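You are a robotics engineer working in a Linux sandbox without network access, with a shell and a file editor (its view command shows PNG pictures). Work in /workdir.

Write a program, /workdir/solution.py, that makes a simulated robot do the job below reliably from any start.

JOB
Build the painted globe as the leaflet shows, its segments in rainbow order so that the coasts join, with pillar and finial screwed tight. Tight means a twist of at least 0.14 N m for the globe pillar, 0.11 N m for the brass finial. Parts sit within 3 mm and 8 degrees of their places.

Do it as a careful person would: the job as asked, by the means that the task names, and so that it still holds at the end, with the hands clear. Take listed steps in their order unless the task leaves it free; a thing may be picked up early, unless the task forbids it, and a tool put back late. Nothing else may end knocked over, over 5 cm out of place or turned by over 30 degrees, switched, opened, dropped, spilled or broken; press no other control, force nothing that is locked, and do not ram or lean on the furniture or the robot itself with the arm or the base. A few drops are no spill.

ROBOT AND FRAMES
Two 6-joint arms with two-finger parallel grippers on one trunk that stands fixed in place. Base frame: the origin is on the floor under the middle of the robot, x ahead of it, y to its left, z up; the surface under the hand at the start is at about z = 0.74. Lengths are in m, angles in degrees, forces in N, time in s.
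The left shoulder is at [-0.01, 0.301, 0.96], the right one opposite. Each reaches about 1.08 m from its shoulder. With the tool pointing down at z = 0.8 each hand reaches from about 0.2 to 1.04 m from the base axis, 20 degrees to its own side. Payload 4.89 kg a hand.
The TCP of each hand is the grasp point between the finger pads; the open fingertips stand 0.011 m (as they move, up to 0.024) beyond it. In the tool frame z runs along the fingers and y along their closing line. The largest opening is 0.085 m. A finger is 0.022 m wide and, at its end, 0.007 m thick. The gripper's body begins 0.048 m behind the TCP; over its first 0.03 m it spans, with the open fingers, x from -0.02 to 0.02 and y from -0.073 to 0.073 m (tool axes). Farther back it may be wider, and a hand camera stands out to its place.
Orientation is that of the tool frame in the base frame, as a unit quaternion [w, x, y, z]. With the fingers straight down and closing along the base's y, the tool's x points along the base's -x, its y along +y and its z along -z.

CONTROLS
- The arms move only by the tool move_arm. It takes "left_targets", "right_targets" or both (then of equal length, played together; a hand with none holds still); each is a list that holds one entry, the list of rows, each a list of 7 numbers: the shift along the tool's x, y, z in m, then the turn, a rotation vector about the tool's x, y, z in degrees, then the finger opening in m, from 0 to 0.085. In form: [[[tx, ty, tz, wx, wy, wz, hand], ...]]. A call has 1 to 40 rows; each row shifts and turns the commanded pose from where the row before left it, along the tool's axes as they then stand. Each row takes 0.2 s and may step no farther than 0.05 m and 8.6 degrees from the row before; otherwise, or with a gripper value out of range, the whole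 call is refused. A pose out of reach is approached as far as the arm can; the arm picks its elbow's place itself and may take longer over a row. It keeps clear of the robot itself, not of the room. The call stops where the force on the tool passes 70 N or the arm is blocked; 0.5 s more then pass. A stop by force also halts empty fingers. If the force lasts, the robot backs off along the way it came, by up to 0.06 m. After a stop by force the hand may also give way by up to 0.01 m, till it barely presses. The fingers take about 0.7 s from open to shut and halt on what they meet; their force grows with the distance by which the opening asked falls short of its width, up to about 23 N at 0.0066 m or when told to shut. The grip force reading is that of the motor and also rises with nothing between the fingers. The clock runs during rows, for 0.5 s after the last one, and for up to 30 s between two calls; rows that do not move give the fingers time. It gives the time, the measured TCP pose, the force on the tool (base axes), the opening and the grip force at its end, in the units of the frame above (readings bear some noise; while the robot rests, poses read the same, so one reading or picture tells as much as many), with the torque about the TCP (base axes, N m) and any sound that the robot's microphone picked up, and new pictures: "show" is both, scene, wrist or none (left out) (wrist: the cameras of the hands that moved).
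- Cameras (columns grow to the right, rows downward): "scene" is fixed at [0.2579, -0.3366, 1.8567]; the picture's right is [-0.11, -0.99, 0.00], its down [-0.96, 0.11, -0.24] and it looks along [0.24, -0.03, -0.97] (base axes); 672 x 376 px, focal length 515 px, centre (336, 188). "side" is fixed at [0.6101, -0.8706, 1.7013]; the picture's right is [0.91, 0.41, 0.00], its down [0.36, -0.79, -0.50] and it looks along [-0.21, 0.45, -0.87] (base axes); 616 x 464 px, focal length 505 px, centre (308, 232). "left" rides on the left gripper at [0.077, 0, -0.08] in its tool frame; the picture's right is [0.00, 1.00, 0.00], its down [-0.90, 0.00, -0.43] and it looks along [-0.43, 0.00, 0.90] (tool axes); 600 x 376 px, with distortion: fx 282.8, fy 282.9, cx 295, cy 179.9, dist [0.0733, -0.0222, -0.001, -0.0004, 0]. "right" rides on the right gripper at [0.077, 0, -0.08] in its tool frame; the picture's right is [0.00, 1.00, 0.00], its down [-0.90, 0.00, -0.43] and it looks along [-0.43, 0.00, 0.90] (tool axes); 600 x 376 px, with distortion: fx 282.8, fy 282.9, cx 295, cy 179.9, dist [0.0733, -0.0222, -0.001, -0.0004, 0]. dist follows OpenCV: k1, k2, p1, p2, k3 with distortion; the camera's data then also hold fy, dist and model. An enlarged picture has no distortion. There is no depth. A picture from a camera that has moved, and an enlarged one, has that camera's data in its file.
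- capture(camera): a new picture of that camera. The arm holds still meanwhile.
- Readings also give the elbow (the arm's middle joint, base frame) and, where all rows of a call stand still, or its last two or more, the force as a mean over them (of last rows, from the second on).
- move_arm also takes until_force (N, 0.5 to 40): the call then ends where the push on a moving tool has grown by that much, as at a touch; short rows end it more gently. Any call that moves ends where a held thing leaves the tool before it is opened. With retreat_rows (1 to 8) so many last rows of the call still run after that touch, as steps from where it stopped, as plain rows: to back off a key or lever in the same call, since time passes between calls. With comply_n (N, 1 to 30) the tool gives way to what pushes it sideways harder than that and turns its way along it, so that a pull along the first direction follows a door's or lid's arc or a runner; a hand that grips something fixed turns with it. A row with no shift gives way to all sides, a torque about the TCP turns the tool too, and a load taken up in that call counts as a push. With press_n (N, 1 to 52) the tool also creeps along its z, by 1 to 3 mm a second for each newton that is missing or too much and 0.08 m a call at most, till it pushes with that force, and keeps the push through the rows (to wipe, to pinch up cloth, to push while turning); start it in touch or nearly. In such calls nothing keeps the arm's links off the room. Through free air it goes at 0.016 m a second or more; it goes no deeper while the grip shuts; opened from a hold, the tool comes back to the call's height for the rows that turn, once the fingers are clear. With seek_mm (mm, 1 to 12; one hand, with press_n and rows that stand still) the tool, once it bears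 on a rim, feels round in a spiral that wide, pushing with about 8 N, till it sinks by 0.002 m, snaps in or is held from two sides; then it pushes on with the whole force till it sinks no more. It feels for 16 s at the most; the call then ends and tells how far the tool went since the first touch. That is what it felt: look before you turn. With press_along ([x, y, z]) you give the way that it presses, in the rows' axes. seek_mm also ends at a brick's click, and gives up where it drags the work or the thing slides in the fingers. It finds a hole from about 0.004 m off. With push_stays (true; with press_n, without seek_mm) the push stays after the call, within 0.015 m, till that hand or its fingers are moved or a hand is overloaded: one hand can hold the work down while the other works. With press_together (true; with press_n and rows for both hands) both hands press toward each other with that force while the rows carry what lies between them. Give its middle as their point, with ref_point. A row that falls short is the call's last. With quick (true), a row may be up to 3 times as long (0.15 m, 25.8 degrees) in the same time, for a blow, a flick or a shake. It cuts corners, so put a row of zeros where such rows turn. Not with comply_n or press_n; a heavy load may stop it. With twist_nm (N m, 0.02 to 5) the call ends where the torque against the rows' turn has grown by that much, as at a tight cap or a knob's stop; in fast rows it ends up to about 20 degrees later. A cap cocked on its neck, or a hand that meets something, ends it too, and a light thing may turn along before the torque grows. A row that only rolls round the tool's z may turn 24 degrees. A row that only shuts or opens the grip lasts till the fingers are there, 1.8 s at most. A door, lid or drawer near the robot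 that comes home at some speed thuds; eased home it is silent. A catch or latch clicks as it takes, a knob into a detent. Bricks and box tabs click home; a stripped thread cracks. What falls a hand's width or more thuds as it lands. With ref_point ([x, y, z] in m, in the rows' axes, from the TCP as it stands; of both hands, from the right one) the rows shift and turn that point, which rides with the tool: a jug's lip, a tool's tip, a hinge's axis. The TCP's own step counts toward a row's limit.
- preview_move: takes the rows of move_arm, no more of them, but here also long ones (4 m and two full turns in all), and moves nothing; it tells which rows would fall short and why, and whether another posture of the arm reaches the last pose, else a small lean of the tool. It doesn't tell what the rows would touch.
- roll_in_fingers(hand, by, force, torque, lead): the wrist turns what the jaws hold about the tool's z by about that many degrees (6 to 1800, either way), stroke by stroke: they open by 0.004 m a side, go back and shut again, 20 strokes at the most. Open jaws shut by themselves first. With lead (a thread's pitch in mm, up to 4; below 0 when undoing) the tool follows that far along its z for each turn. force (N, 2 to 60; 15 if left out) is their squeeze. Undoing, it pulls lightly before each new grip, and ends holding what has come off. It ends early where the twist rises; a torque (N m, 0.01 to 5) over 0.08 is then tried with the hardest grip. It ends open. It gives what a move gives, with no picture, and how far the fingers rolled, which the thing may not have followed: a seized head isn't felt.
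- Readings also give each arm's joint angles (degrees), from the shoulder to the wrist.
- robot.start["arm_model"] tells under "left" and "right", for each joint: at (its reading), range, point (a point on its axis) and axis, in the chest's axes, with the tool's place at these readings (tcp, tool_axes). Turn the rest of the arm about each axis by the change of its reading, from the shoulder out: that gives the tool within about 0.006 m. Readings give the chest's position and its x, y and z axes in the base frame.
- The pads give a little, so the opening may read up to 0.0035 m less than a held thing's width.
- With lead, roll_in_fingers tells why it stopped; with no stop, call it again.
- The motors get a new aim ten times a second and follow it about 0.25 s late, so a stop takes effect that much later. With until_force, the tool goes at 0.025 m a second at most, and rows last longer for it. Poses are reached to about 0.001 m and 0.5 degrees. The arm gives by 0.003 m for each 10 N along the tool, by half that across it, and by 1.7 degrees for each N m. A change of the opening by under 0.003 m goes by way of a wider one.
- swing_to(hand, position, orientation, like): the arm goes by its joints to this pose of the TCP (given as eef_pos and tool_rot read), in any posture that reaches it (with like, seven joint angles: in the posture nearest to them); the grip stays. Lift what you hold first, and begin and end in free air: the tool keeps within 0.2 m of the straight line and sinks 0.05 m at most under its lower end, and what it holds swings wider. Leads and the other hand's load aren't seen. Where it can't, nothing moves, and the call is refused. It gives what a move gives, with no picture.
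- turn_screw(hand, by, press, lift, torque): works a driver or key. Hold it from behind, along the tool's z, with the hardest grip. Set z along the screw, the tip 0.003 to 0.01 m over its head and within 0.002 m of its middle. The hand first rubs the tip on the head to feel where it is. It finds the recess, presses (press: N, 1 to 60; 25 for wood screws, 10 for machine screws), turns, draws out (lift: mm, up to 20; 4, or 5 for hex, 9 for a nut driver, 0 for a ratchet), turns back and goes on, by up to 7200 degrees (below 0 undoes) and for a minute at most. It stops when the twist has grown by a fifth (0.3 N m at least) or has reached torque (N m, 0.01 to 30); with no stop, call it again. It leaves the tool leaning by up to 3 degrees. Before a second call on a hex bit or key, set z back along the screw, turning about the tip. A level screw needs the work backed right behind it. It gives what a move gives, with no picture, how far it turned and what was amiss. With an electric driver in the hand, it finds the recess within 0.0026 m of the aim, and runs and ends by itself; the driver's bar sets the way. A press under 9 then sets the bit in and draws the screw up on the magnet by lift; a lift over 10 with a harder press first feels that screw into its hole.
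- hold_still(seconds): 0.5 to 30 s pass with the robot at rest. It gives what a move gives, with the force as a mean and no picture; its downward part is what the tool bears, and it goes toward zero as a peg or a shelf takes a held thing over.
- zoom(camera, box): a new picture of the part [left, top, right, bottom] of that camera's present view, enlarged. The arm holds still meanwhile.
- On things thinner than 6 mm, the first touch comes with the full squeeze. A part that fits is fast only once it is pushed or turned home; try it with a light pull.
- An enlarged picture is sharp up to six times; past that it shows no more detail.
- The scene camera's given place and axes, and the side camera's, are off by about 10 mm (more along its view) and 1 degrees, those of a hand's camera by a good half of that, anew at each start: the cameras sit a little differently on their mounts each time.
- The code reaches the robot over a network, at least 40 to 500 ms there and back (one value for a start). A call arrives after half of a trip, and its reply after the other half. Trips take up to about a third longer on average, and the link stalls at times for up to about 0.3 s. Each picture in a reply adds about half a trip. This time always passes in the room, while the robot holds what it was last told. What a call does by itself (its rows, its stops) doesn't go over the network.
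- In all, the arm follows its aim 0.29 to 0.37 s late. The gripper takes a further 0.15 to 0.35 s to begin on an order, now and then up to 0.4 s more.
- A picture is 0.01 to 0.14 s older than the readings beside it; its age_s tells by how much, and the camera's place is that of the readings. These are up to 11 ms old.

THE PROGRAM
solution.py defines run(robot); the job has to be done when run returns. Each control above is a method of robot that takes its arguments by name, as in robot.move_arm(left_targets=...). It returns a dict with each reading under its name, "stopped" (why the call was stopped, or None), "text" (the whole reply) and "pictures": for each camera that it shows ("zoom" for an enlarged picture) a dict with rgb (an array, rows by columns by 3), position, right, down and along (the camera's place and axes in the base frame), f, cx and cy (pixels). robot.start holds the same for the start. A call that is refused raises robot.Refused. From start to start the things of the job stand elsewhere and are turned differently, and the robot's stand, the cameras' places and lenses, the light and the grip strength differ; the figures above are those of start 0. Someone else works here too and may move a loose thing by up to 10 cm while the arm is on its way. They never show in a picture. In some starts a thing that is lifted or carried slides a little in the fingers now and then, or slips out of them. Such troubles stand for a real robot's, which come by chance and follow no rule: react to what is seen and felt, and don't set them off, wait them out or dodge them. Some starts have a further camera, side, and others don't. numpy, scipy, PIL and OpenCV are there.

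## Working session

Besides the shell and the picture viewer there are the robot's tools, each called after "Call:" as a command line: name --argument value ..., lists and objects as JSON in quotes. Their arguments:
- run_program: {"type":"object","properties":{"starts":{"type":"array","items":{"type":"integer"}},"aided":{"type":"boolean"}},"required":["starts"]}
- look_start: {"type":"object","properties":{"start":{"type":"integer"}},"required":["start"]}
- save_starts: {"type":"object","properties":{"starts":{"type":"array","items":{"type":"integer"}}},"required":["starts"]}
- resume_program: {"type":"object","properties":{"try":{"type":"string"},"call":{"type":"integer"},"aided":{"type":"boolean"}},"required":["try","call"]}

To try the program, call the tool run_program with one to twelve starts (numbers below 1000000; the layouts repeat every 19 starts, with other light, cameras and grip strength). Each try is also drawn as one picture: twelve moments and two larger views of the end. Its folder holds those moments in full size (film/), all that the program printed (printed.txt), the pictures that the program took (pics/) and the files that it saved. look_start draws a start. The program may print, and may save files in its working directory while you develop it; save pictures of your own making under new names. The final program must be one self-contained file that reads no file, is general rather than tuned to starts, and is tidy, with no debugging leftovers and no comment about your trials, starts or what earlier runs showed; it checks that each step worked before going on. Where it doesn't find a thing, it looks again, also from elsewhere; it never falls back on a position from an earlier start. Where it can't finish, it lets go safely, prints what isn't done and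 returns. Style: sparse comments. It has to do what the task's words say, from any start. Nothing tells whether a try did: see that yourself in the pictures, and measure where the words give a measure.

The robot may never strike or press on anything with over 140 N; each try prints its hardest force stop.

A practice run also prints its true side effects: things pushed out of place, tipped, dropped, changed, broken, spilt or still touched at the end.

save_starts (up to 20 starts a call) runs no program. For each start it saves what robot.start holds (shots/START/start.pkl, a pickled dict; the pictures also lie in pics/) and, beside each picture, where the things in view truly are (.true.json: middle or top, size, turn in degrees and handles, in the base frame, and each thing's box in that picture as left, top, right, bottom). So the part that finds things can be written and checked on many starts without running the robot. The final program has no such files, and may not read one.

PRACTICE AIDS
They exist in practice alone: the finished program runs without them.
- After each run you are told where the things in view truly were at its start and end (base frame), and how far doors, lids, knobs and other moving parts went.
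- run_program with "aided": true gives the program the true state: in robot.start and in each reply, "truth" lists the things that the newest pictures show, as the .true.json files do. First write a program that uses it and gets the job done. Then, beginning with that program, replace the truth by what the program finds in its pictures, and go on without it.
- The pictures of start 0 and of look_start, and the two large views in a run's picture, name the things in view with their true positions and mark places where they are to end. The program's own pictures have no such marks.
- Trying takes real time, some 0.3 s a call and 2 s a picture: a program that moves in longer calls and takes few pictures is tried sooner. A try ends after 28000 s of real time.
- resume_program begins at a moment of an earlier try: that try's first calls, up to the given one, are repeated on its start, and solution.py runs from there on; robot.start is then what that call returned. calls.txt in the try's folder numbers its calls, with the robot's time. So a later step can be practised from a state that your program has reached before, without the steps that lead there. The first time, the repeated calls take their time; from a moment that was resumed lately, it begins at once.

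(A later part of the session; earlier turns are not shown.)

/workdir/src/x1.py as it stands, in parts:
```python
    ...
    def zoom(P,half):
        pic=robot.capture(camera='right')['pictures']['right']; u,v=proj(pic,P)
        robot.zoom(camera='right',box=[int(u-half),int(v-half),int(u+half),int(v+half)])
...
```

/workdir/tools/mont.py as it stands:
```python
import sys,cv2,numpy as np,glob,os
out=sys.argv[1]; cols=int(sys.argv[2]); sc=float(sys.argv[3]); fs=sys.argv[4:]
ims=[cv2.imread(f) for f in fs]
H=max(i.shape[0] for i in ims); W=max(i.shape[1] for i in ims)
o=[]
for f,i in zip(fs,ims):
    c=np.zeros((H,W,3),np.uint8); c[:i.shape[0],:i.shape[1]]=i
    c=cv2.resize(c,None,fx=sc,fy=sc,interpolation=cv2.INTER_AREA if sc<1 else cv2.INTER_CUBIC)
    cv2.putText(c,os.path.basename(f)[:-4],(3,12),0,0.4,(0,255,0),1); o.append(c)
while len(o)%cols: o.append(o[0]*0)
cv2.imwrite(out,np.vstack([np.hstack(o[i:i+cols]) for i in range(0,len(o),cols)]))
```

View /workdir/o.png

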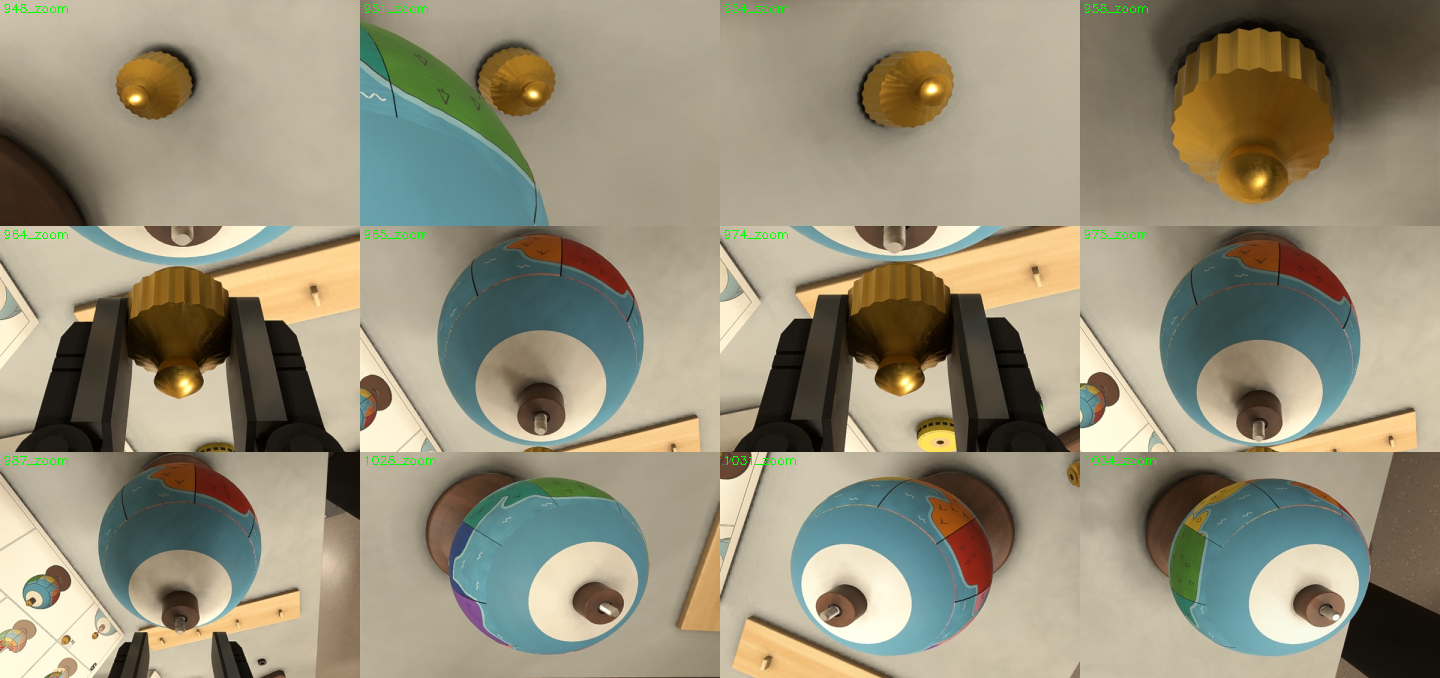

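```bash
cd /workdir; cat src/g_arm.py; ls runs/027_start109/pics | awk -F_ '$1>=960 && $1<=990'; cat runs/027_start109/pics/987_zoom.json; cat runs/027_start109/pics/975_zoom.json
```

```text
# ---------------------------------------------------------------- the arm

class Arm:
    """One arm. Rows are steps from the pose last asked for, so that pose is kept as the aim."""
    UPPER, FORE, SIDESTEP, WRIST, HAND = 0.425, 0.392, 0.134, 0.1, 0.242
    # Limits that keep the elbow and the wrist off the shelves behind the right arm.
    SHELF_SIDE, ELBOW_ROOM, LEAST_SWING = np.array([-0.6, -0.8, 0]), 0.107, -62
    # For each newton: how far a pressing tool creeps in a row, and how far the arm gives.
    CREEP, GIVE = 0.37 * MM, 0.3 * MM

    def __init__(self, robot, side):
        self.robot, self.side, self.reply = robot, side, robot.start
        self.base = np.array(robot.start["chest position"]) + robot.start["arm_model"][side]["point"][0]
        self.mount, self.light, self.bias, self.opening = Pose(), np.ones(3), np.zeros(3), WIDE
        self.bias = self.picture().tool.p - self.pose.p
        self.aim, self.doubt = self.pose, 0.0

    def reading(self, name):
        return np.array(self.reply[f"{self.side}_{name}"], float)

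    @property
    def pose(self):
        w, x, y, z = self.reading("tool_rot")
        return Pose(self.reading("eef_pos") + self.bias, Rotation.from_quat([x, y, z, w]).as_matrix())

    @property
    def width(self):
        return float(self.reading("gripper_width"))

    @property
    def roll(self):
        return self.reading("joint angles")[-1]

    def picture(self, points=None, margin=0.0):
        """The hand camera's whole view, or the part of it that shows the points."""
        box = np.array([0, 0, *PICTURE])
        if points is not None:
            points = np.vstack([points + shift for shift in margin * np.vstack([np.eye(3), -np.eye(3)])])
            q = (self.pose @ CAMERA @ self.mount).local(points)
            at = LENS_CENTRE + FOCAL * q[:, :2] / np.maximum(q[:, 2:], 0.02)
            low = np.clip(at.min(axis=0) - 6, 0, PICTURE - 60)
            box = np.r_[low, np.clip(at.max(axis=0) + 6, low + 60, PICTURE)]
        reply = self.robot.zoom(camera=self.side, box=[int(edge) for edge in box])
        return View(reply["pictures"]["zoom"], self.mount, self.light, self.width)

    def posture(self, tool, margin=1.0):
        """The turns that set the tool's axes and the places of the joints; None if out of reach."""
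        wrist = tool.p - self.HAND * tool.R[:, 2] - self.base
        if np.hypot(*wrist[:2]) < 0.213 + 7 * MM * margin:
            return None
        swing = heading(wrist) - np.degrees(np.arcsin(self.SIDESTEP / np.hypot(*wrist[:2])))
        plane = Pose(self.base, rot_z(swing))
        x, y, z = tool.R.T @ plane.R
        link = unit(np.array([-z[2], 0, z[0]]))
        bend = wrist @ plane.R - self.WRIST * link
        span = np.hypot(bend[0], bend[2])
        roll = np.degrees(np.arctan2(link @ y, -link @ x))
        if min(span - 0.128, 0.812 - span, bend[0] - 0.043) < 7 * MM * margin:
            return None
        rise = np.arctan2(bend[2], bend[0]) + np.arccos(
            (self.UPPER ** 2 + span ** 2 - self.FORE ** 2) / (2 * self.UPPER * span))
        elbow = self.UPPER * np.array([np.cos(rise), 0, np.sin(rise)])
        turns = np.array([swing, np.degrees(np.arctan2(-link[2], link[0])), np.degrees(np.arcsin(z[1])), roll])
        if (min(swing - self.LEAST_SWING, 70 - abs(turns[2]), 175 - abs(roll)) < 1.5 * margin
                or self.ELBOW_ROOM - plane.R @ elbow @ self.SHELF_SIDE < 7 * MM * margin):
            return None
        return turns, plane([elbow, bend * [1, 0, 1], bend, bend + self.WRIST * link])

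    def path(self, start, end, bow=0.0):
        """A way, straight or bowed to the side, on which the wrist turns within its range; None if out of reach."""
        a, b = self.posture(start, 0), self.posture(end, 0)
        if not (a and b):
            return None
        count = int(max(np.hypot(np.linalg.norm(end.p - start.p), 3 * bow) / 0.03, np.abs(b[0] - a[0]).max() / 7.5)) + 1
        way, aside = [], bow * unit(np.cross(UP, end.p - start.p))
        for share in np.arange(1, count + 1) / count:
            swing, pitch, lean, roll = a[0] + share * (b[0] - a[0])
            way.append(Pose(start.p + share * (end.p - start.p) + np.sin(np.pi * share) * aside,
                            rot_z(swing) @ rot_y(pitch) @ rot_x(lean) @ rot_y(180) @ rot_z(roll)))
        postures = [a] + [self.posture(tool, 0) for tool in way]
        return way if all(postures) and np.abs(np.diff([turns for turns, _ in postures], axis=0)).max() < 25 else None

    def rows(self, way, step, twist):
        """The arm lags behind its rows, so it is given time at each corner."""
        rows, last = [], np.zeros(6)
        for start, end in zip([self.aim, *way], way):
            change = start.inv() @ end
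            turned = turn_of(change.R)
            count = int(max(np.linalg.norm(change.p) / step, np.linalg.norm(turned) / twist) - 1e-6) + 1
            pace = np.r_[end.p - start.p, start.R @ turned * 3 * MM] / count
            if np.linalg.norm(last) > 2 * MM and unit(last) @ unit(pace) < 0.8:
                rows += [np.zeros(6)] * 3
            rows += [[*(change.p @ turn(turned * k / count) / count), *(turned / count)] for k in range(count)]
            last = pace
        return rows

    def targets(self, rows):
        return {f"{self.side}_targets": [[[*map(float, row), float(self.opening)] for row in rows]]}

    def can_follow(self, way):
        """Whether the robot itself finds the way in reach and clear of its own body."""
        rows = list(filter(any, self.rows(way[::-1][::len(way) // 38 + 1][::-1], 4, 180))) or [np.zeros(6)]
        try:
            t = self.robot.preview_move(**self.targets(rows))["text"]  # DBG
            if "short" in t: note('PREVIEW', len(rows), t[:200], self.aim.p, way[-1].p)  # DBG
            return "short" not in t  # DBG
            return "short" not in self.robot.preview_move(**self.targets(rows))["text"]
        except self.robot.Refused:
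            return False

    def move(self, *way, step=0.04, twist=8, **options):
        """Goes through the poses; gives the reason if the robot stopped on the way."""
        rows = self.rows(way, step, twist)
        for first in range(0, len(rows), 40):
            self.reply = self.robot.move_arm(**self.targets(rows[first:first + 40]), **options)
            if self.reply["stopped"]: note('STOP', self.reply["stopped"][:100], self.reading('contact_force'), self.pose.p)  # DBG
            if self.reply["stopped"]:
                return self.come_to_rest(self.reply["stopped"])
        self.aim = way[-1]
        miss = self.aim.inv() @ self.pose
        if np.linalg.norm(miss.p) > 0.015 or np.linalg.norm(turn_of(miss.R)) > 4:
            note('SHORT', miss.p * 1000, turn_of(miss.R), self.aim.p, self.posture(self.aim, -9) and self.posture(self.aim, -9)[0], self.reading('joint angles'), len(rows), self.reply['text'][:300].replace('\n', ' '))  # DBG
            return self.come_to_rest("the arm fell short")
        shift, turned = np.linalg.norm(np.reshape(rows, (-1, 2, 3)), axis=2).sum(axis=0)
        self.doubt += (shift / 0.15) ** 2 + 0.02
        if shift > MM and np.linalg.norm(self.reading("contact_force")) < 2.8:
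            self.doubt /= self.doubt + 1
            self.aim = self.aim @ Pose(self.doubt * miss.p, turn(min(turned / 200, 0.15) * turn_of(miss.R)))
        return None

    def come_to_rest(self, reason):
        self.reply = self.robot.hold_still(seconds=0.5)
        self.aim, self.doubt = self.pose, 4.0
        return reason

    def press(self, depth, force):
        """Creeps down by about the depth; says whether the tool bears on something with that force."""
        rows = [np.zeros(6)] * min(int(depth / (force * self.CREEP)) + 2, 40)
        before = self.pose
        self.reply = self.robot.move_arm(**self.targets(rows), press_n=force, press_along=(-UP @ self.aim.R).tolist())
        push = max(self.reading("contact_force")[2], 0)
        self.aim = self.aim.shifted(UP * (self.pose.p[2] - before.p[2] - self.GIVE * push))
        if self.reply["stopped"]:
            self.come_to_rest(self.reply["stopped"])
        return push > 0.65 * force

    def grip(self, opening):
        self.opening = opening
        self.move(self.aim)

    def twist_about(self, point):
        return (self.reading("wrist_torque") + np.cross(self.pose.p - point, self.reading("contact_force")))[2]


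964_zoom.json
964_zoom.png
965_zoom.json
965_zoom.png
974_zoom.json
974_zoom.png
975_zoom.json
975_zoom.png
987_zoom.json
987_zoom.png
990_zoom.json
990_zoom.png
{"position": [0.5051, -0.3941, 1.0482], "right": [-0.9417, 0.3363, 0.0053], "down": [0.2602, 0.7184, 0.6452], "along": [0.2132, 0.609, -0.764], "f": 367.1, "cx": 298.5, "cy": 227.4, "age_s": 0.022}{"position": [0.505, -0.3917, 1.0704], "right": [-0.9454, 0.3257, -0.0031], "down": [0.2546, 0.745, 0.6166], "along": [0.2031, 0.5822, -0.7874], "f": 496.5, "cx": 299.8, "cy": 300.9, "age_s": 0.046}
```

```bash
cd /workdir; cat src/e_find.py; cat tools/dev.py; cat src/y_dbg.py; cat tools/build.sh
```

```text
# ---------------------------------------------------------------- finding a part

def best_first(candidates):
    return sorted(candidates, key=lambda candidate: -candidate[1])


class Finder:
    """Tries a part in the ways it can rest, wherever its telling paint shows, and keeps what looks most like it."""
    # Each way to rest: tilt, roll, telling paint and where on the part that is (mm).
    RESTS = {FOOT: [(0, 0, "walnut", (0, 0, 20))],
             PILLAR: [(tilt, 0, "walnut", (0, 0, 25)) for tilt in (0, 95, 75)],
             SOUTH: [(0, 0, "wood", (0, 0, 30)), (35, 0, "wood", (0, 0, 80)), (118, 0, "sea", (-45, 0, 16))],
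             NORTH: [(tilt, 0, "sea", (47, 0, 11)) for tilt in (0, 25)],
             FINIAL: [(tilt, 0, "brass", (0, 0, 12)) for tilt in (0, 90, 125)],
             SEGMENT: [(tilt, roll, "own", (0, 0, 92))
                       for tilt, roll in [(0, 0), *itertools.product((90, 62), (0, -112.5, 112.5))]]}

    def __init__(self, name, room, views, level=0.0):
        self.name, self.shape, self.room, self.views = name, SHAPES[name], room, views
        self.rests, self.floor = self.RESTS[self.shape], room.table + level
        self.unexplained = [view.free.astype(np.uint8) for view in views]
        for view, mask in zip(views, self.unexplained):
            for shape, pose in room.bodies(name, "pillar"):
                cv2.fillConvexPoly(mask, cv2.convexHull(view.project(pose(shape.hull)).astype(np.int32)), 0)
        self.random = np.random.default_rng(0)

    def paints_of(self, paint):
        return {"own": (self.name,), "map": (self.name, "sea")}.get(paint, (paint,))

    def likeness(self, R, p, every=1):
        """For many poses at once, how well the pictures show each face of the part in its paint."""
        chosen = (np.arange(len(self.shape.skin[0])) % every == 0) | (self.shape.skin[2] == "own")
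        points, normals, paints = (column[chosen] for column in self.shape.skin)
        match, weight = np.zeros((2, len(p), len(points)))
        middles = p + R @ self.shape.middle
        for view, unexplained in zip(self.views, self.unexplained):
            at, size = view.project(middles), np.array(view.free.shape[::-1])
            rows = np.flatnonzero((np.abs(at / size - 0.5) < 0.55).all(1) & self.room.in_sight(view.pose.p, middles))
            sight = np.einsum("ni,nij->nj", unit(view.pose.p - middles[rows]), R[rows])
            cells = view.cells(points @ R[rows].transpose(0, 2, 1) + p[rows, None])
            facing = np.maximum(sight @ normals.T - 0.1, 0) * unexplained[cells]
            weight[rows] += facing
            for paint in set(paints):
                on = np.flatnonzero(paints == paint)
                shown = view.paint(*self.paints_of(paint))[cells[0][:, on], cells[1][:, on]]
                match[rows[:, None], on] += facing[:, on] * shown / 255
        match, weight = (column * np.where(paints == "own", 1, every) for column in (match, weight))
        telling = paints == self.rests[0][2]
        return ((match.sum(1) / (weight.sum(1) + 12)) ** 0.7
                * (match[:, telling].sum(1) / (weight[:, telling].sum(1) + 2)) ** 0.3)

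    def resting_height(self, R):
        return self.floor - (R[:, 2] @ self.shape.hull.T).min(axis=1)

    def rough_poses(self, tilt, roll, telling, mark, low, high):
        """Poses that put the telling paint where it shows, and the body where its other paints show."""
        room, shape, mark = self.room, self.shape, np.array(mark) * MM
        yaws = range(0, 360, 15) if shape.period == 360 or tilt or mark[0] else [0]
        R = np.array([rot_z(yaw) @ rot_y(tilt) @ rot_z(roll) for yaw in yaws])
        spots = plane_grid(low, high, 5 * MM, self.resting_height(R)[0] + R[0, 2] @ mark)
        spots = spots[ndimage.binary_dilation(room.top, iterations=10)[room.cells(spots)]]
        votes = room.vote(self.views, spots, *self.paints_of(telling))
        votes *= room.distance(spots, [self.name], table=False) > 3 * MM
        best = np.argsort(-votes)[:min(1500, np.sum(votes > 0.03))]
        spots, votes = (np.repeat(column[best], len(R), axis=0) for column in (spots, votes))
        R = np.tile(R, (len(best), 1, 1))
        middles = spots + R @ (shape.middle - mark)
        paints = sorted({name for paint in set(shape.skin[2]) for name in self.paints_of(paint)})
        for share in (1, 1.7):
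            votes = votes * room.vote(self.views, spots + share * (middles - spots), *paints) ** 3
        votes *= room.top[room.cells(middles)] & (room.distance(middles, [self.name], table=False) > 5 * MM)
        best = np.argsort(-votes)[:min(1500, np.sum(votes > 0))]
        R, middles, found = R[best], middles[best], []
        scores = self.likeness(R, middles - R @ shape.middle, 5)
        while len(found) < 4 and scores.max(initial=0) > 0.22:
            best = scores.argmax()
            found.append((Pose(middles[best] - R[best] @ shape.middle, R[best]), scores[best]))
            scores[np.linalg.norm(middles - middles[best], axis=1) < max(shape.bound / 2, 0.025)] = 0
        return found

    def climb(self, pose):
        wobble = np.array([1, 1, 1] if pose.tilt > 1 else [0, 0, 1])
        for scale in np.geomspace(1, 0.25, 8):
            noise = self.random.normal(size=(60, 2, 3)) * scale
            R = turn(noise[:, 0] * 12 * wobble) @ pose.R
            p = pose(self.shape.middle) + noise[:, 1] * 5 * MM - R @ self.shape.middle
            p[:, 2] = np.clip(p[:, 2], self.resting_height(R) - MM, self.resting_height(R) + 19 * MM)
            best = np.argsort(-self.likeness(R, p, 2))[:6]
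            pose = Pose(p[best].mean(axis=0), Rotation.from_matrix(R[best]).mean().as_matrix())
        return pose

    def fit(self, pose, reach=8 * MM):
        views = [view for view in self.views if self.room.in_sight(view.pose.p, pose(self.shape.middle))]
        lean = 8 if pose.tilt > 3 else 1.5
        slack = [6, 6, 6, lean, lean, 10 if self.shape.period else 0]
        return max((fit_edges(self.shape, pose @ Pose(R=rot_z(yaw)), views, slack, pose @ Pose(self.shape.middle),
                              self.room.bodies(self.name), reach)
                    for yaw in ((0, 15, -15) if self.shape is SOUTH else (0,))), key=lambda fit: fit[1])

    def sharpen(self, pose):
        """The pose fitted to the edges, and how convincing it is, from 0 to 1."""
        pose, support = self.fit(pose)
        return pose, self.likeness(pose.R[None], pose.p[None])[0] * support * (1 if pose.tilt < 4 else 0.92)

    def search(self, low=Room.LOW, high=Room.HIGH):
        rough = best_first(candidate for rest in self.rests for candidate in self.rough_poses(*rest, low, high))
        found = []
        for pose, score in rough[:12]:
            worthwhile = 0.8 * max([score for _, score in found], default=0.25)
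            if score > worthwhile:
                found.append(self.sharpen(self.climb(pose)))
        return best_first(found)


import glob,pickle,sys,time,os
for f in sorted(glob.glob('/workdir/src/[a-w]_*.py')): exec(compile(open(f).read(),f,'exec'))
def note(*a):
    if os.environ.get("V"): print(*a)
def check(*a): pass
np.set_printoptions(suppress=True,linewidth=200,precision=2)
NM={'weighted globe foot':'foot','globe pillar':'pillar','south cap':'south','north cap':'north','brass finial':'finial',**{c+' globe segment':c for c in RAINBOW}}
def load(d):
    log,T=pickle.load(open(d+'/log.pkl','rb'))
    V=[View(p,Pose(),np.ones(3),WIDE) for t,L,p in log]; tags=[NM.get(t,t) for t,L,p in log]
    S=[v for v,t in zip(V,tags) if t=='survey']
    if os.path.exists(d+'/cal.pkl'): p,R,pts=pickle.load(open(d+'/cal.pkl','rb')); m=Pose(p,R)
    else: m,pts=calibrate(S); pickle.dump((m.p,m.R,pts),open(d+'/cal.pkl','wb'))
    li=light_colour(S,plane_grid((.35,-.65),(.7,.2),.01,.74))
    for v in V: v.adjust(m,li)
    C={}
    for v,t in zip(V,tags):
        if t!='survey': C.setdefault(t,[]).append(v)
    return S,C,T,m,pts
def tpose(t):
    s=SHAPES[NM[t['name']]]; R=rot_z(t['yaw']); return Pose(np.array(t['centre'])-R@s.middle,R)
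def draw(v,items,sc=2,crop=None,others=()):
    im=cv2.resize(v.rgb[...,::-1],None,fx=sc,fy=sc,interpolation=cv2.INTER_CUBIC)
    A=[]
    for shape,pose in items:
        P=pose(shape.outline(pose.local(v.pose.p))[0]); P=P[unhidden(P,v.pose.p,[(shape,pose),*others])&v.free[v.cells(P)]]
        uv=(v.project(P)+.5)*sc-.5; A.append(uv)
        for a in uv: cv2.circle(im,tuple(np.rint(a*16).astype(int)),10,(0,255,0) if shape is not SEGMENT else (255,0,255),-1,cv2.LINE_AA,4)
    if crop:
        A=np.vstack(A); c=(A.min(0)+A.max(0))/2 if len(A) else (300,200); im=cv2.getRectSubPix(im,crop,tuple(map(float,np.rint(c)-.5)))
    return im
def grid(ims,cols):
    ims=list(ims)
    while len(ims)%cols: ims.append(ims[0]*0)
    return np.vstack([np.hstack(ims[i:i+cols]) for i in range(0,len(ims),cols)])
import json,re
class Run:
    def __init__(s,d):
        s.d=d='runs/'+d; z=[int(l.split()[0]) for l in open(d+'/calls.txt') if l.strip().endswith('zoom')]
        s.f=dict(zip(z,sorted(glob.glob(d+'/pics/*_zoom.png'),key=lambda s:int(s.split('/')[-1].split('_')[0])))); s.z=z
        s.log=open(d+'/log.txt').read().split('\n'); l=[l for l in s.log if 'survey' in l][0]; a,b=re.findall(r'\[([-\d\. e+]+)\]',l)[:2]
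        s.mount=Pose(np.array(a.split(),float)*MM,turn(np.array(b.split(),float))); s.light=np.ones(3)
        s.light=light_colour([s.view(n) for n in z[2:12]],plane_grid((.35,-.65),(.7,.2),.01,.74))
    def view(s,n,opening=WIDE):
        j=json.load(open(s.f[n][:-4]+'.json')); j['rgb']=cv2.imread(s.f[n])[...,::-1]; return View(j,s.mount,s.light,opening)
    def before(s,n,k): return [m for m in s.z if m<=n][-k:]
    def lines(s,pat): return [(int(l[1:].split()[0]),l,s.log[i+1]) for i,l in enumerate(s.log) if re.search(pat,l)]
def replay(run,k,placed,globe):
    """room at the k-th survey of a run"""
    r=Run(run); V=[r.view(m) for m in r.before(r.lines('survey')[k][0],18)]
    room=Room(.74,V,LEAFLET.find(V,calibrate(V)[1],.74)); room.parts={n:globe@SEATS[n] for n in list(SEATS)[:placed]}
    for n in Lookout.LOOSE:
        if n not in room.parts:
            f=Finder(n,room,V).search(); print(n,[(p.p.round(3).tolist(),round(p.tilt),round(float(q),2)) for p,q in f[:2]])
            if f and f[0][1]>.3: room.parts[n]=f[0][0]
    room.map_ground(V); return room,V


import time, pickle
np.set_printoptions(suppress=True, linewidth=200, precision=2)
LIMIT = 14
_R = {}
_NM = {'weighted globe foot': 'foot', 'globe pillar': 'pillar', 'south cap': 'south', 'north cap': 'north', 'brass finial': 'finial', **{c + ' globe segment': c for c in RAINBOW}}
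def note(*a): print(f"[{_R.get('n', 0)} {_R.get('t', 0):.0f}s]", *a)
def check(b, name, pose):
    t = _R.get('T', {}).get(name)
    if t: print('      vs truth', ((pose(SHAPES[name].middle) - t['centre']) * 1000).round(1), 'yaw', round(wrap(pose.yaw - t['yaw'], SHAPES[name].period or .01), 1), 'tilt', round(pose.tilt, 1), t['tilt'], t['foot_top_z'])
class _Spy:
    def __init__(s, r): s.r = r; s.start = r.start; s.Refused = r.Refused
    def __getattr__(s, k):
        def f(**kw):
            o = getattr(s.r, k)(**kw); _R['n'] = _R.get('n', 0) + 1; _R['t'] = o.get('clock', _R.get('t', 0))
            if k == 'zoom': _R['T'] = {_NM.get(t['name']): t for t in o.get('truth') or []}
            snd = [f"{a}: {o[a]}" for a in o if 'sound' in a or 'heard' in a]
            if snd: note('SOUND', snd)
            return o
        return f
_run = run
def run(robot):
    import contextlib, traceback
    with open('log.txt', 'w', buffering=1) as f, contextlib.redirect_stdout(f):
        try: _run(_Spy(robot))
        except Exception: traceback.print_exc(file=f); print('CRASH')
    print(''.join(l[:110].rstrip() + '\n' for l in open('log.txt') if l.startswith(('Looking', 'Not done', 'The globe', 'CRASH'))))
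def yaws(): return {k: t['yaw'] for k, t in _R.get('T', {}).items() if k in ('foot', 'pillar', 'north', 'finial')}
def _resume(count, x, y, yaw, last=None):
    init = Lookout.__init__
    def patched(s, robot):
        init(s, robot); s.placed = list(SEATS)[:count]; s.globe = Pose([x, y, 0.74], rot_z(yaw))
    def level(s):
        error = UP * (0.7397 - s.globe.p[2]); s.arm.mount = CAMERA.inv() @ Pose(-error) @ CAMERA @ s.arm.mount
        s.room.parts = {name: pose.shifted(error) for name, pose in s.room.parts.items()}
        s.set_globe(s.globe.shifted(error)); s.room.table, s.levelled = s.globe.p[2], True
    Lookout.__init__, Lookout.level = patched, level
    if last: Builder.missing = lambda s: [n for n in list(SEATS)[:last] if n not in s.placed]
#!/bin/bash
cd /workdir
if [ "$1" = final ]; then cat src/[a-w]_*.py | grep -v '# DBG$' > solution.py; else cat src/[a-w]_*.py src/y_dbg.py "$@" > solution.py; fi
python -c "import ast;ast.parse(open('solution.py').read())" && wc -l solution.py
```

```bash
cd /workdir; cat > solution.py <<'E'
import numpy as np
def show(tag,r):
    print(tag,{k[6:]:r[k] for k in r if k.startswith('right_') and k[6:] in('eef_pos','tool_rot','contact_force','wrist_torque','gripper_width','finger_force')},r.get('stopped'))
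def tr(r):
    print([ (t['name'],t['centre'],t['tilt'],t['foot_top_z']) for t in r.get('truth') or [] if t['name'] in('brass finial','globe pillar','north cap')])
def run(robot):
    show('start',robot.start); print(robot.start['text'][:400])
    tr(robot.zoom(camera='right',box=[200,180,400,376]))
    r=robot.hold_still(seconds=1); show('still',r)
    r=robot.move_arm(right_targets=[[[0,0,0,0,0,0,0.036]]]); show('open',r); print(r['text'][:300])
    tr(robot.zoom(camera='right',box=[200,180,400,376]))
E
```

```text
(no output)
```

Call:
resume_program --try "027_start109" --call 924 --aided true

```text
start 109: the program ran to its end; ended at 1818 s after 4 calls; force stops 0; side effects: globe finial on the floor; picture: runs/028_start109/film.png
truly, at the start (base frame, m): weighted globe foot middle [0.547, -0.3, 0.757], turned -90.0 degrees; south cap middle [0.439, -0.168, 0.793], turned -87.0 degrees; red globe segment middle [0.457, -0.04, 0.799], turned 149.0 degrees; orange globe segment middle [0.559, -0.468, 0.79], turned 2.0 degrees; yellow globe segment middle [0.41, -0.293, 0.79], turned 131.0 degrees; green globe segment middle [0.644, -0.179, 0.79], turned -44.0 degrees; teal globe segment middle [0.425, -0.615, 0.799], turned 25.0 degrees; blue globe segment middle [0.468, 0.058, 0.79], turned 59.0 degrees; purple globe segment middle [0.789, -0.006, 0.79], turned -132.0 degrees; pink globe segment middle [0.668, -0.296, 0.79], turned -112.0 degrees; north cap middle [0.441, -0.46, 0.761], turned -99.0 degrees; globe pillar middle [0.567, -0.183, 0.84], turned -88.0 degrees; brass finial middle [0.609, -0.404, 0.754], turned 96.0 degrees; drying board middle [0.547, -0.05, 0.749], turned -90.0 degrees; drying board middle [0.575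, -0.592, 0.749], turned -93.0 degrees; black spacer middle [0.477, 0.13, 0.744], turned -180.0 degrees
truly, at the end (base frame, m): weighted globe foot middle [0.537, -0.303, 0.757], turned -109.0 degrees; south cap middle [0.537, -0.303, 0.855], turned -97.0 degrees; red globe segment middle [0.505, -0.328, 0.874], turned -141.0 degrees; orange globe segment middle [0.532, -0.343, 0.874], turned -96.0 degrees; yellow globe segment middle [0.561, -0.334, 0.874], turned -51.0 degrees; green globe segment middle [0.576, -0.308, 0.874], turned -7.0 degrees; teal globe segment middle [0.568, -0.279, 0.874], turned 38.0 degrees; blue globe segment middle [0.542, -0.264, 0.874], turned 83.0 degrees; purple globe segment middle [0.512, -0.272, 0.874], turned 128.0 degrees; pink globe segment middle [0.497, -0.299, 0.874], turned 173.0 degrees; north cap middle [0.537, -0.303, 0.931], turned -101.0 degrees; globe pillar middle [0.537, -0.303, 0.862], turned -98.0 degrees; brass finial middle [0.306, -0.444, 0.453], turned -7.0 degrees; leaflet middle [0.83, -0.297, 0.873], turned -92.0 degrees; drying board middle [0.547, -0.05, 0.749], turned -90.0 degrees; drying board middle [0.575, -0.592, 0.749], turned -93.0 degrees
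start {'eef_pos': [0.536, -0.3058, 0.9911], 'tool_rot': [0.104, -0.571, 0.811, 0.076], 'contact_force': [-0.9, 0.6, -0.1], 'wrist_torque': [0.02, -0.02, 0.01], 'gripper_width': 0.0236, 'finger_force': 30.0} None
clock: 1813.8
left_eef_pos: [0.3601, 0.6198, 1.1495]
left_tool_rot: [0.0, 0.0, 1.0, 0.0]
left_contact_force: [-0.2, 0.5, -0.5]
left_mean force: [-0.19, -0.01, -0.08]
left_wrist_torque: [0.0, -0.01, -0.01]
left_gripper_width: 0.0855
left_finger_force: 0.1
left_joint angles: [-55.5, -21.5, 0.0, 106.2, 84.7, 90.0, -55.5]
left_elbow: [-0.0228, 0.2885, 1.3558]
right_eef_pos: [0.536, -0.3058, 0.9911]
ri
[('north cap', [0.537, -0.303, 0.931], 0, [0.909, 0.952]), ('globe pillar', [0.537, -0.303, 0.862], 0, [0.762, 0.963]), ('brass finial', [0.536, -0.306, 0.976], 5, [0.961, 0.991])]
still {'eef_pos': [0.536, -0.3058, 0.9911], 'tool_rot': [0.104, -0.571, 0.811, 0.076], 'contact_force': [0.2, 0.2, -0.2], 'wrist_torque': [0.02, 0.0, 0.0], 'gripper_width': 0.0236, 'finger_force': 29.5} None
open {'eef_pos': [0.536, -0.3058, 0.9911], 'tool_rot': [0.104, -0.571, 0.811, 0.076], 'contact_force': [0.2, -0.5, 0.0], 'wrist_torque': [0.0, 0.0, 0.0], 'gripper_width': 0.0364, 'finger_force': 0.0} None
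clock: 1817.7
left_eef_pos: [0.3601, 0.6198, 1.1495]
left_tool_rot: [0.0, 0.0, 1.0, 0.0]
left_contact_force: [-0.4, -0.3, -0.5]
left_mean force: [-0.15, 0.04, -0.04]
left_wrist_torque: [0.0, -0.01, 0.02]
left_gripper_width: 0.0855
left_finger_force: 0.0
left_joint angles: [-55.5, -21.5, 0.0, 106.2, 
[('north cap', [0.537, -0.303, 0.931], 0, [0.909, 0.952]), ('globe pillar', [0.537, -0.303, 0.862], 0, [0.762, 0.963]), ('brass finial', [0.351, -0.467, 0.75], 123, [0.728, 0.772])]
```

```bash
cd /workdir; python tools/mont.py o.png 2 1 runs/028_start109/pics/*zoom.png 2>&1 | tail -1; ls runs/028_start109/pics | tail; cat > solution.py <<'E'
import numpy as np
def show(tag,r):
    print(tag,{k[6:]:r[k] for k in r if k.startswith('right_') and k[6:] in('eef_pos','tool_rot','contact_force','mean force','wrist_torque','gripper_width','finger_force','joint angles')},r.get('stopped'))
def tr(r):
    print([ (t['name'],t['centre'],t['tilt'],t['foot_top_z']) for t in r.get('truth') or [] if t['name'] in('brass finial','globe pillar','north cap')])
def run(robot):
    show('start',robot.start)
    tr(robot.zoom(camera='right',box=[200,180,400,376]))
E
sed -n 1,200p src/b_shapes.py | grep -n -A12 "^FINIAL\|^PILLAR\|^SEATS"; grep -n -A22 "^class Grasp" src/h_plan.py;  grep -n -A32 "def grasp_to_fit" src/h_plan.py
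```

```text
987_zoom.json
987_zoom.png
990_zoom.json
990_zoom.png
199:PILLAR = Turned([(0, 0, "walnut"), (21, 0, "walnut"), (21, 6, "walnut"), (14, 13, "walnut"), (14, 31, "walnut"),
200-                 (18, 37, "walnut"), (18, 40, "walnut"), (4, 40, "grey"), (4, 190, "grey"), (3, 190, "grey"),
3:class Grasp:
4-    """The tool's pose in a part's frame; the fingertips stand shift along its x beside the handle's axis."""
5-    GAP = 2 * MM
6-
7-    def __init__(self, shape, azimuth, lean, shift, level, play):
8-        radius, low, high = shape.handle
9-        self.opening, self.lean = round(2 * radius + play, 4), lean
10-        tip = Pose(rot_z(azimuth) @ [shift, 0, level + self.GAP + 11 * MM * abs(np.sin(np.radians(lean)))],
11-                   tool_down(azimuth, lean))
12-        self.pose = tip.backed(finger_reach(2 * radius))
13-        x, _, z = tip.local(np.arange(low, high - MM, MM / 2)[:, None] * UP).T
14-        self.contact = np.sum((np.abs(x) < 9.5 * MM) & (z < -MM) & (z > -37 * MM)) * MM / 2
15-        self.hover = max(0.035, shape.height - level + 0.01)
16-        self.cost = max(0, 11 - self.contact / MM) + 3 * (play < 10 * MM)
17-
18-
19-class Planner:
20-    OVERHEAD, CARRY = 0.32, 0.122
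21-    # Parts that right themselves when they are let go with up to this lean.
22-    RIGHTING = dict(south=40, finial=22)
23-
24-    def __init__(self, arm, room):
25-        self.arm, self.room = arm, room
93:    def grasp_to_fit(self, name):
94-        """A grasp from above that suits both the part's present place and its seat."""
95-        shape, pose, seat = SHAPES[name], self.room.parts[name], self.room.parts["foot"] @ SEATS[name]
96-        if pose.tilt > 40:
97-            return None
98-        sides = [(0, 6.5 * MM), (180, -6.5 * MM)] if shape is SEGMENT else [(a, 0) for a in range(0, 360, 20)]
99-        # For the low parts the hand may lean, to keep the wrist off the finished globe.
100-        for leans in ((0,), (10, -10), (20, -20)) if shape in (NORTH, FINIAL) else ((0,),):
101-            options = []
102-            for (azimuth, shift), lean, play in itertools.product(sides, leans, (14 * MM, 5 * MM)):
103-                grasp = Grasp(shape, azimuth, lean, shift - np.sign(lean) * 7 * MM, shape.level, play)
104-                ends = [pose @ grasp.pose, seat @ grasp.pose][:2 if shape is SEGMENT else 1]
105-                if all(map(self.arm.posture, ends)) and self.can_enter(ends[0], grasp.opening):
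106-                    rolls = [self.arm.posture(tool)[0][3] for tool in ends]
107-                    cramped = 1 - min(self.clearance(ends[0], grasp.opening, [name]) / 0.01, 1)
108-                    strain = np.abs(rolls).max() / 180
109-                    cost = grasp.cost + 2 * cramped + strain + 9 * strain ** 12 + np.ptp(rolls) / 180
110-                    options.append((cost, grasp))
111-            if options:
112-                return min(options, key=lambda option: option[0])[1]
113-        return None
114-
115-    def free_spots(self, name):
116-        """Places on the bare table with room for the part, the best first."""
117-        room = self.room
118-        free = room.bare & (room.distance(room.ground + UP * 0.015, [name], table=False) > 5 * MM)
119-        space = ndimage.distance_transform_edt(free) * room.CELL
120-        reach = np.linalg.norm((room.ground - self.arm.base)[..., :2], axis=-1)
121-        away = np.linalg.norm(room.ground - room.parts.get(name, self.arm.aim).p, axis=-1)
122-        merit = np.minimum(space, 0.07) - 0.04 * away - 0.2 * np.maximum(np.abs(reach - 0.55) - 0.1, 0)
123-        # Should a part fall there, it must neither hit other things nor leave the table.
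124-        for safe, wanted in ((room.top, 0.13), (~room.strangers, 0.22)):
125-            merit -= 0.4 * np.maximum(wanted - ndimage.distance_transform_edt(safe) * room.CELL, 0)
```

Call:
resume_program --try "027_start109" --call 922 --aided true

```text
start 109: the program ran to its end; ended at 1810 s after 1 calls; force stops 0; side effects: globe finial is still touched; picture: runs/029_start109/film.png
truly, at the start (base frame, m): weighted globe foot middle [0.547, -0.3, 0.757], turned -90.0 degrees; south cap middle [0.439, -0.168, 0.793], turned -87.0 degrees; red globe segment middle [0.457, -0.04, 0.799], turned 149.0 degrees; orange globe segment middle [0.559, -0.468, 0.79], turned 2.0 degrees; yellow globe segment middle [0.41, -0.293, 0.79], turned 131.0 degrees; green globe segment middle [0.644, -0.179, 0.79], turned -44.0 degrees; teal globe segment middle [0.425, -0.615, 0.799], turned 25.0 degrees; blue globe segment middle [0.468, 0.058, 0.79], turned 59.0 degrees; purple globe segment middle [0.789, -0.006, 0.79], turned -132.0 degrees; pink globe segment middle [0.668, -0.296, 0.79], turned -112.0 degrees; north cap middle [0.441, -0.46, 0.761], turned -99.0 degrees; globe pillar middle [0.567, -0.183, 0.84], turned -88.0 degrees; brass finial middle [0.609, -0.404, 0.754], turned 96.0 degrees; drying board middle [0.547, -0.05, 0.749], turned -90.0 degrees; drying board middle [0.575, -0.592, 0.749], turned -93.0 degrees; black spacer middle [0.477, 0.13, 0.744], turned -180.0 degrees
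truly, at the end (base frame, m): weighted globe foot middle [0.537, -0.303, 0.757], turned -109.0 degrees; south cap middle [0.537, -0.303, 0.855], turned -97.0 degrees; red globe segment middle [0.505, -0.328, 0.874], turned -141.0 degrees; orange globe segment middle [0.532, -0.343, 0.874], turned -96.0 degrees; yellow globe segment middle [0.561, -0.334, 0.874], turned -51.0 degrees; green globe segment middle [0.576, -0.308, 0.874], turned -7.0 degrees; teal globe segment middle [0.568, -0.279, 0.874], turned 38.0 degrees; blue globe segment middle [0.542, -0.264, 0.874], turned 83.0 degrees; purple globe segment middle [0.512, -0.272, 0.874], turned 128.0 degrees; pink globe segment middle [0.497, -0.299, 0.874], turned 173.0 degrees; north cap middle [0.537, -0.303, 0.931], turned -101.0 degrees; globe pillar middle [0.537, -0.303, 0.862], turned -98.0 degrees; brass finial middle [0.536, -0.306, 0.981], turned 95.0 degrees; leaflet middle [0.83, -0.297, 0.873], turned -92.0 degrees; drying board middle [0.547, -0.05, 0.749], turned -90.0 degrees; drying board middle [0.575, -0.592, 0.749], turned -93.0 degrees
start {'eef_pos': [0.5359, -0.3053, 0.9958], 'tool_rot': [0.104, -0.571, 0.811, 0.076], 'contact_force': [0.2, 0.4, -0.2], 'wrist_torque': [-0.03, 0.02, -0.01], 'gripper_width': 0.0234, 'finger_force': 29.4, 'joint angles': [-10.0, -2.5, 0.0, 116.4, 116.2, 75.3, -80.0]} None
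[('north cap', [0.537, -0.303, 0.931], 0, [0.909, 0.952]), ('globe pillar', [0.537, -0.303, 0.862], 0, [0.762, 0.963]), ('brass finial', [0.536, -0.306, 0.981], 5, [0.965, 0.996])]
```

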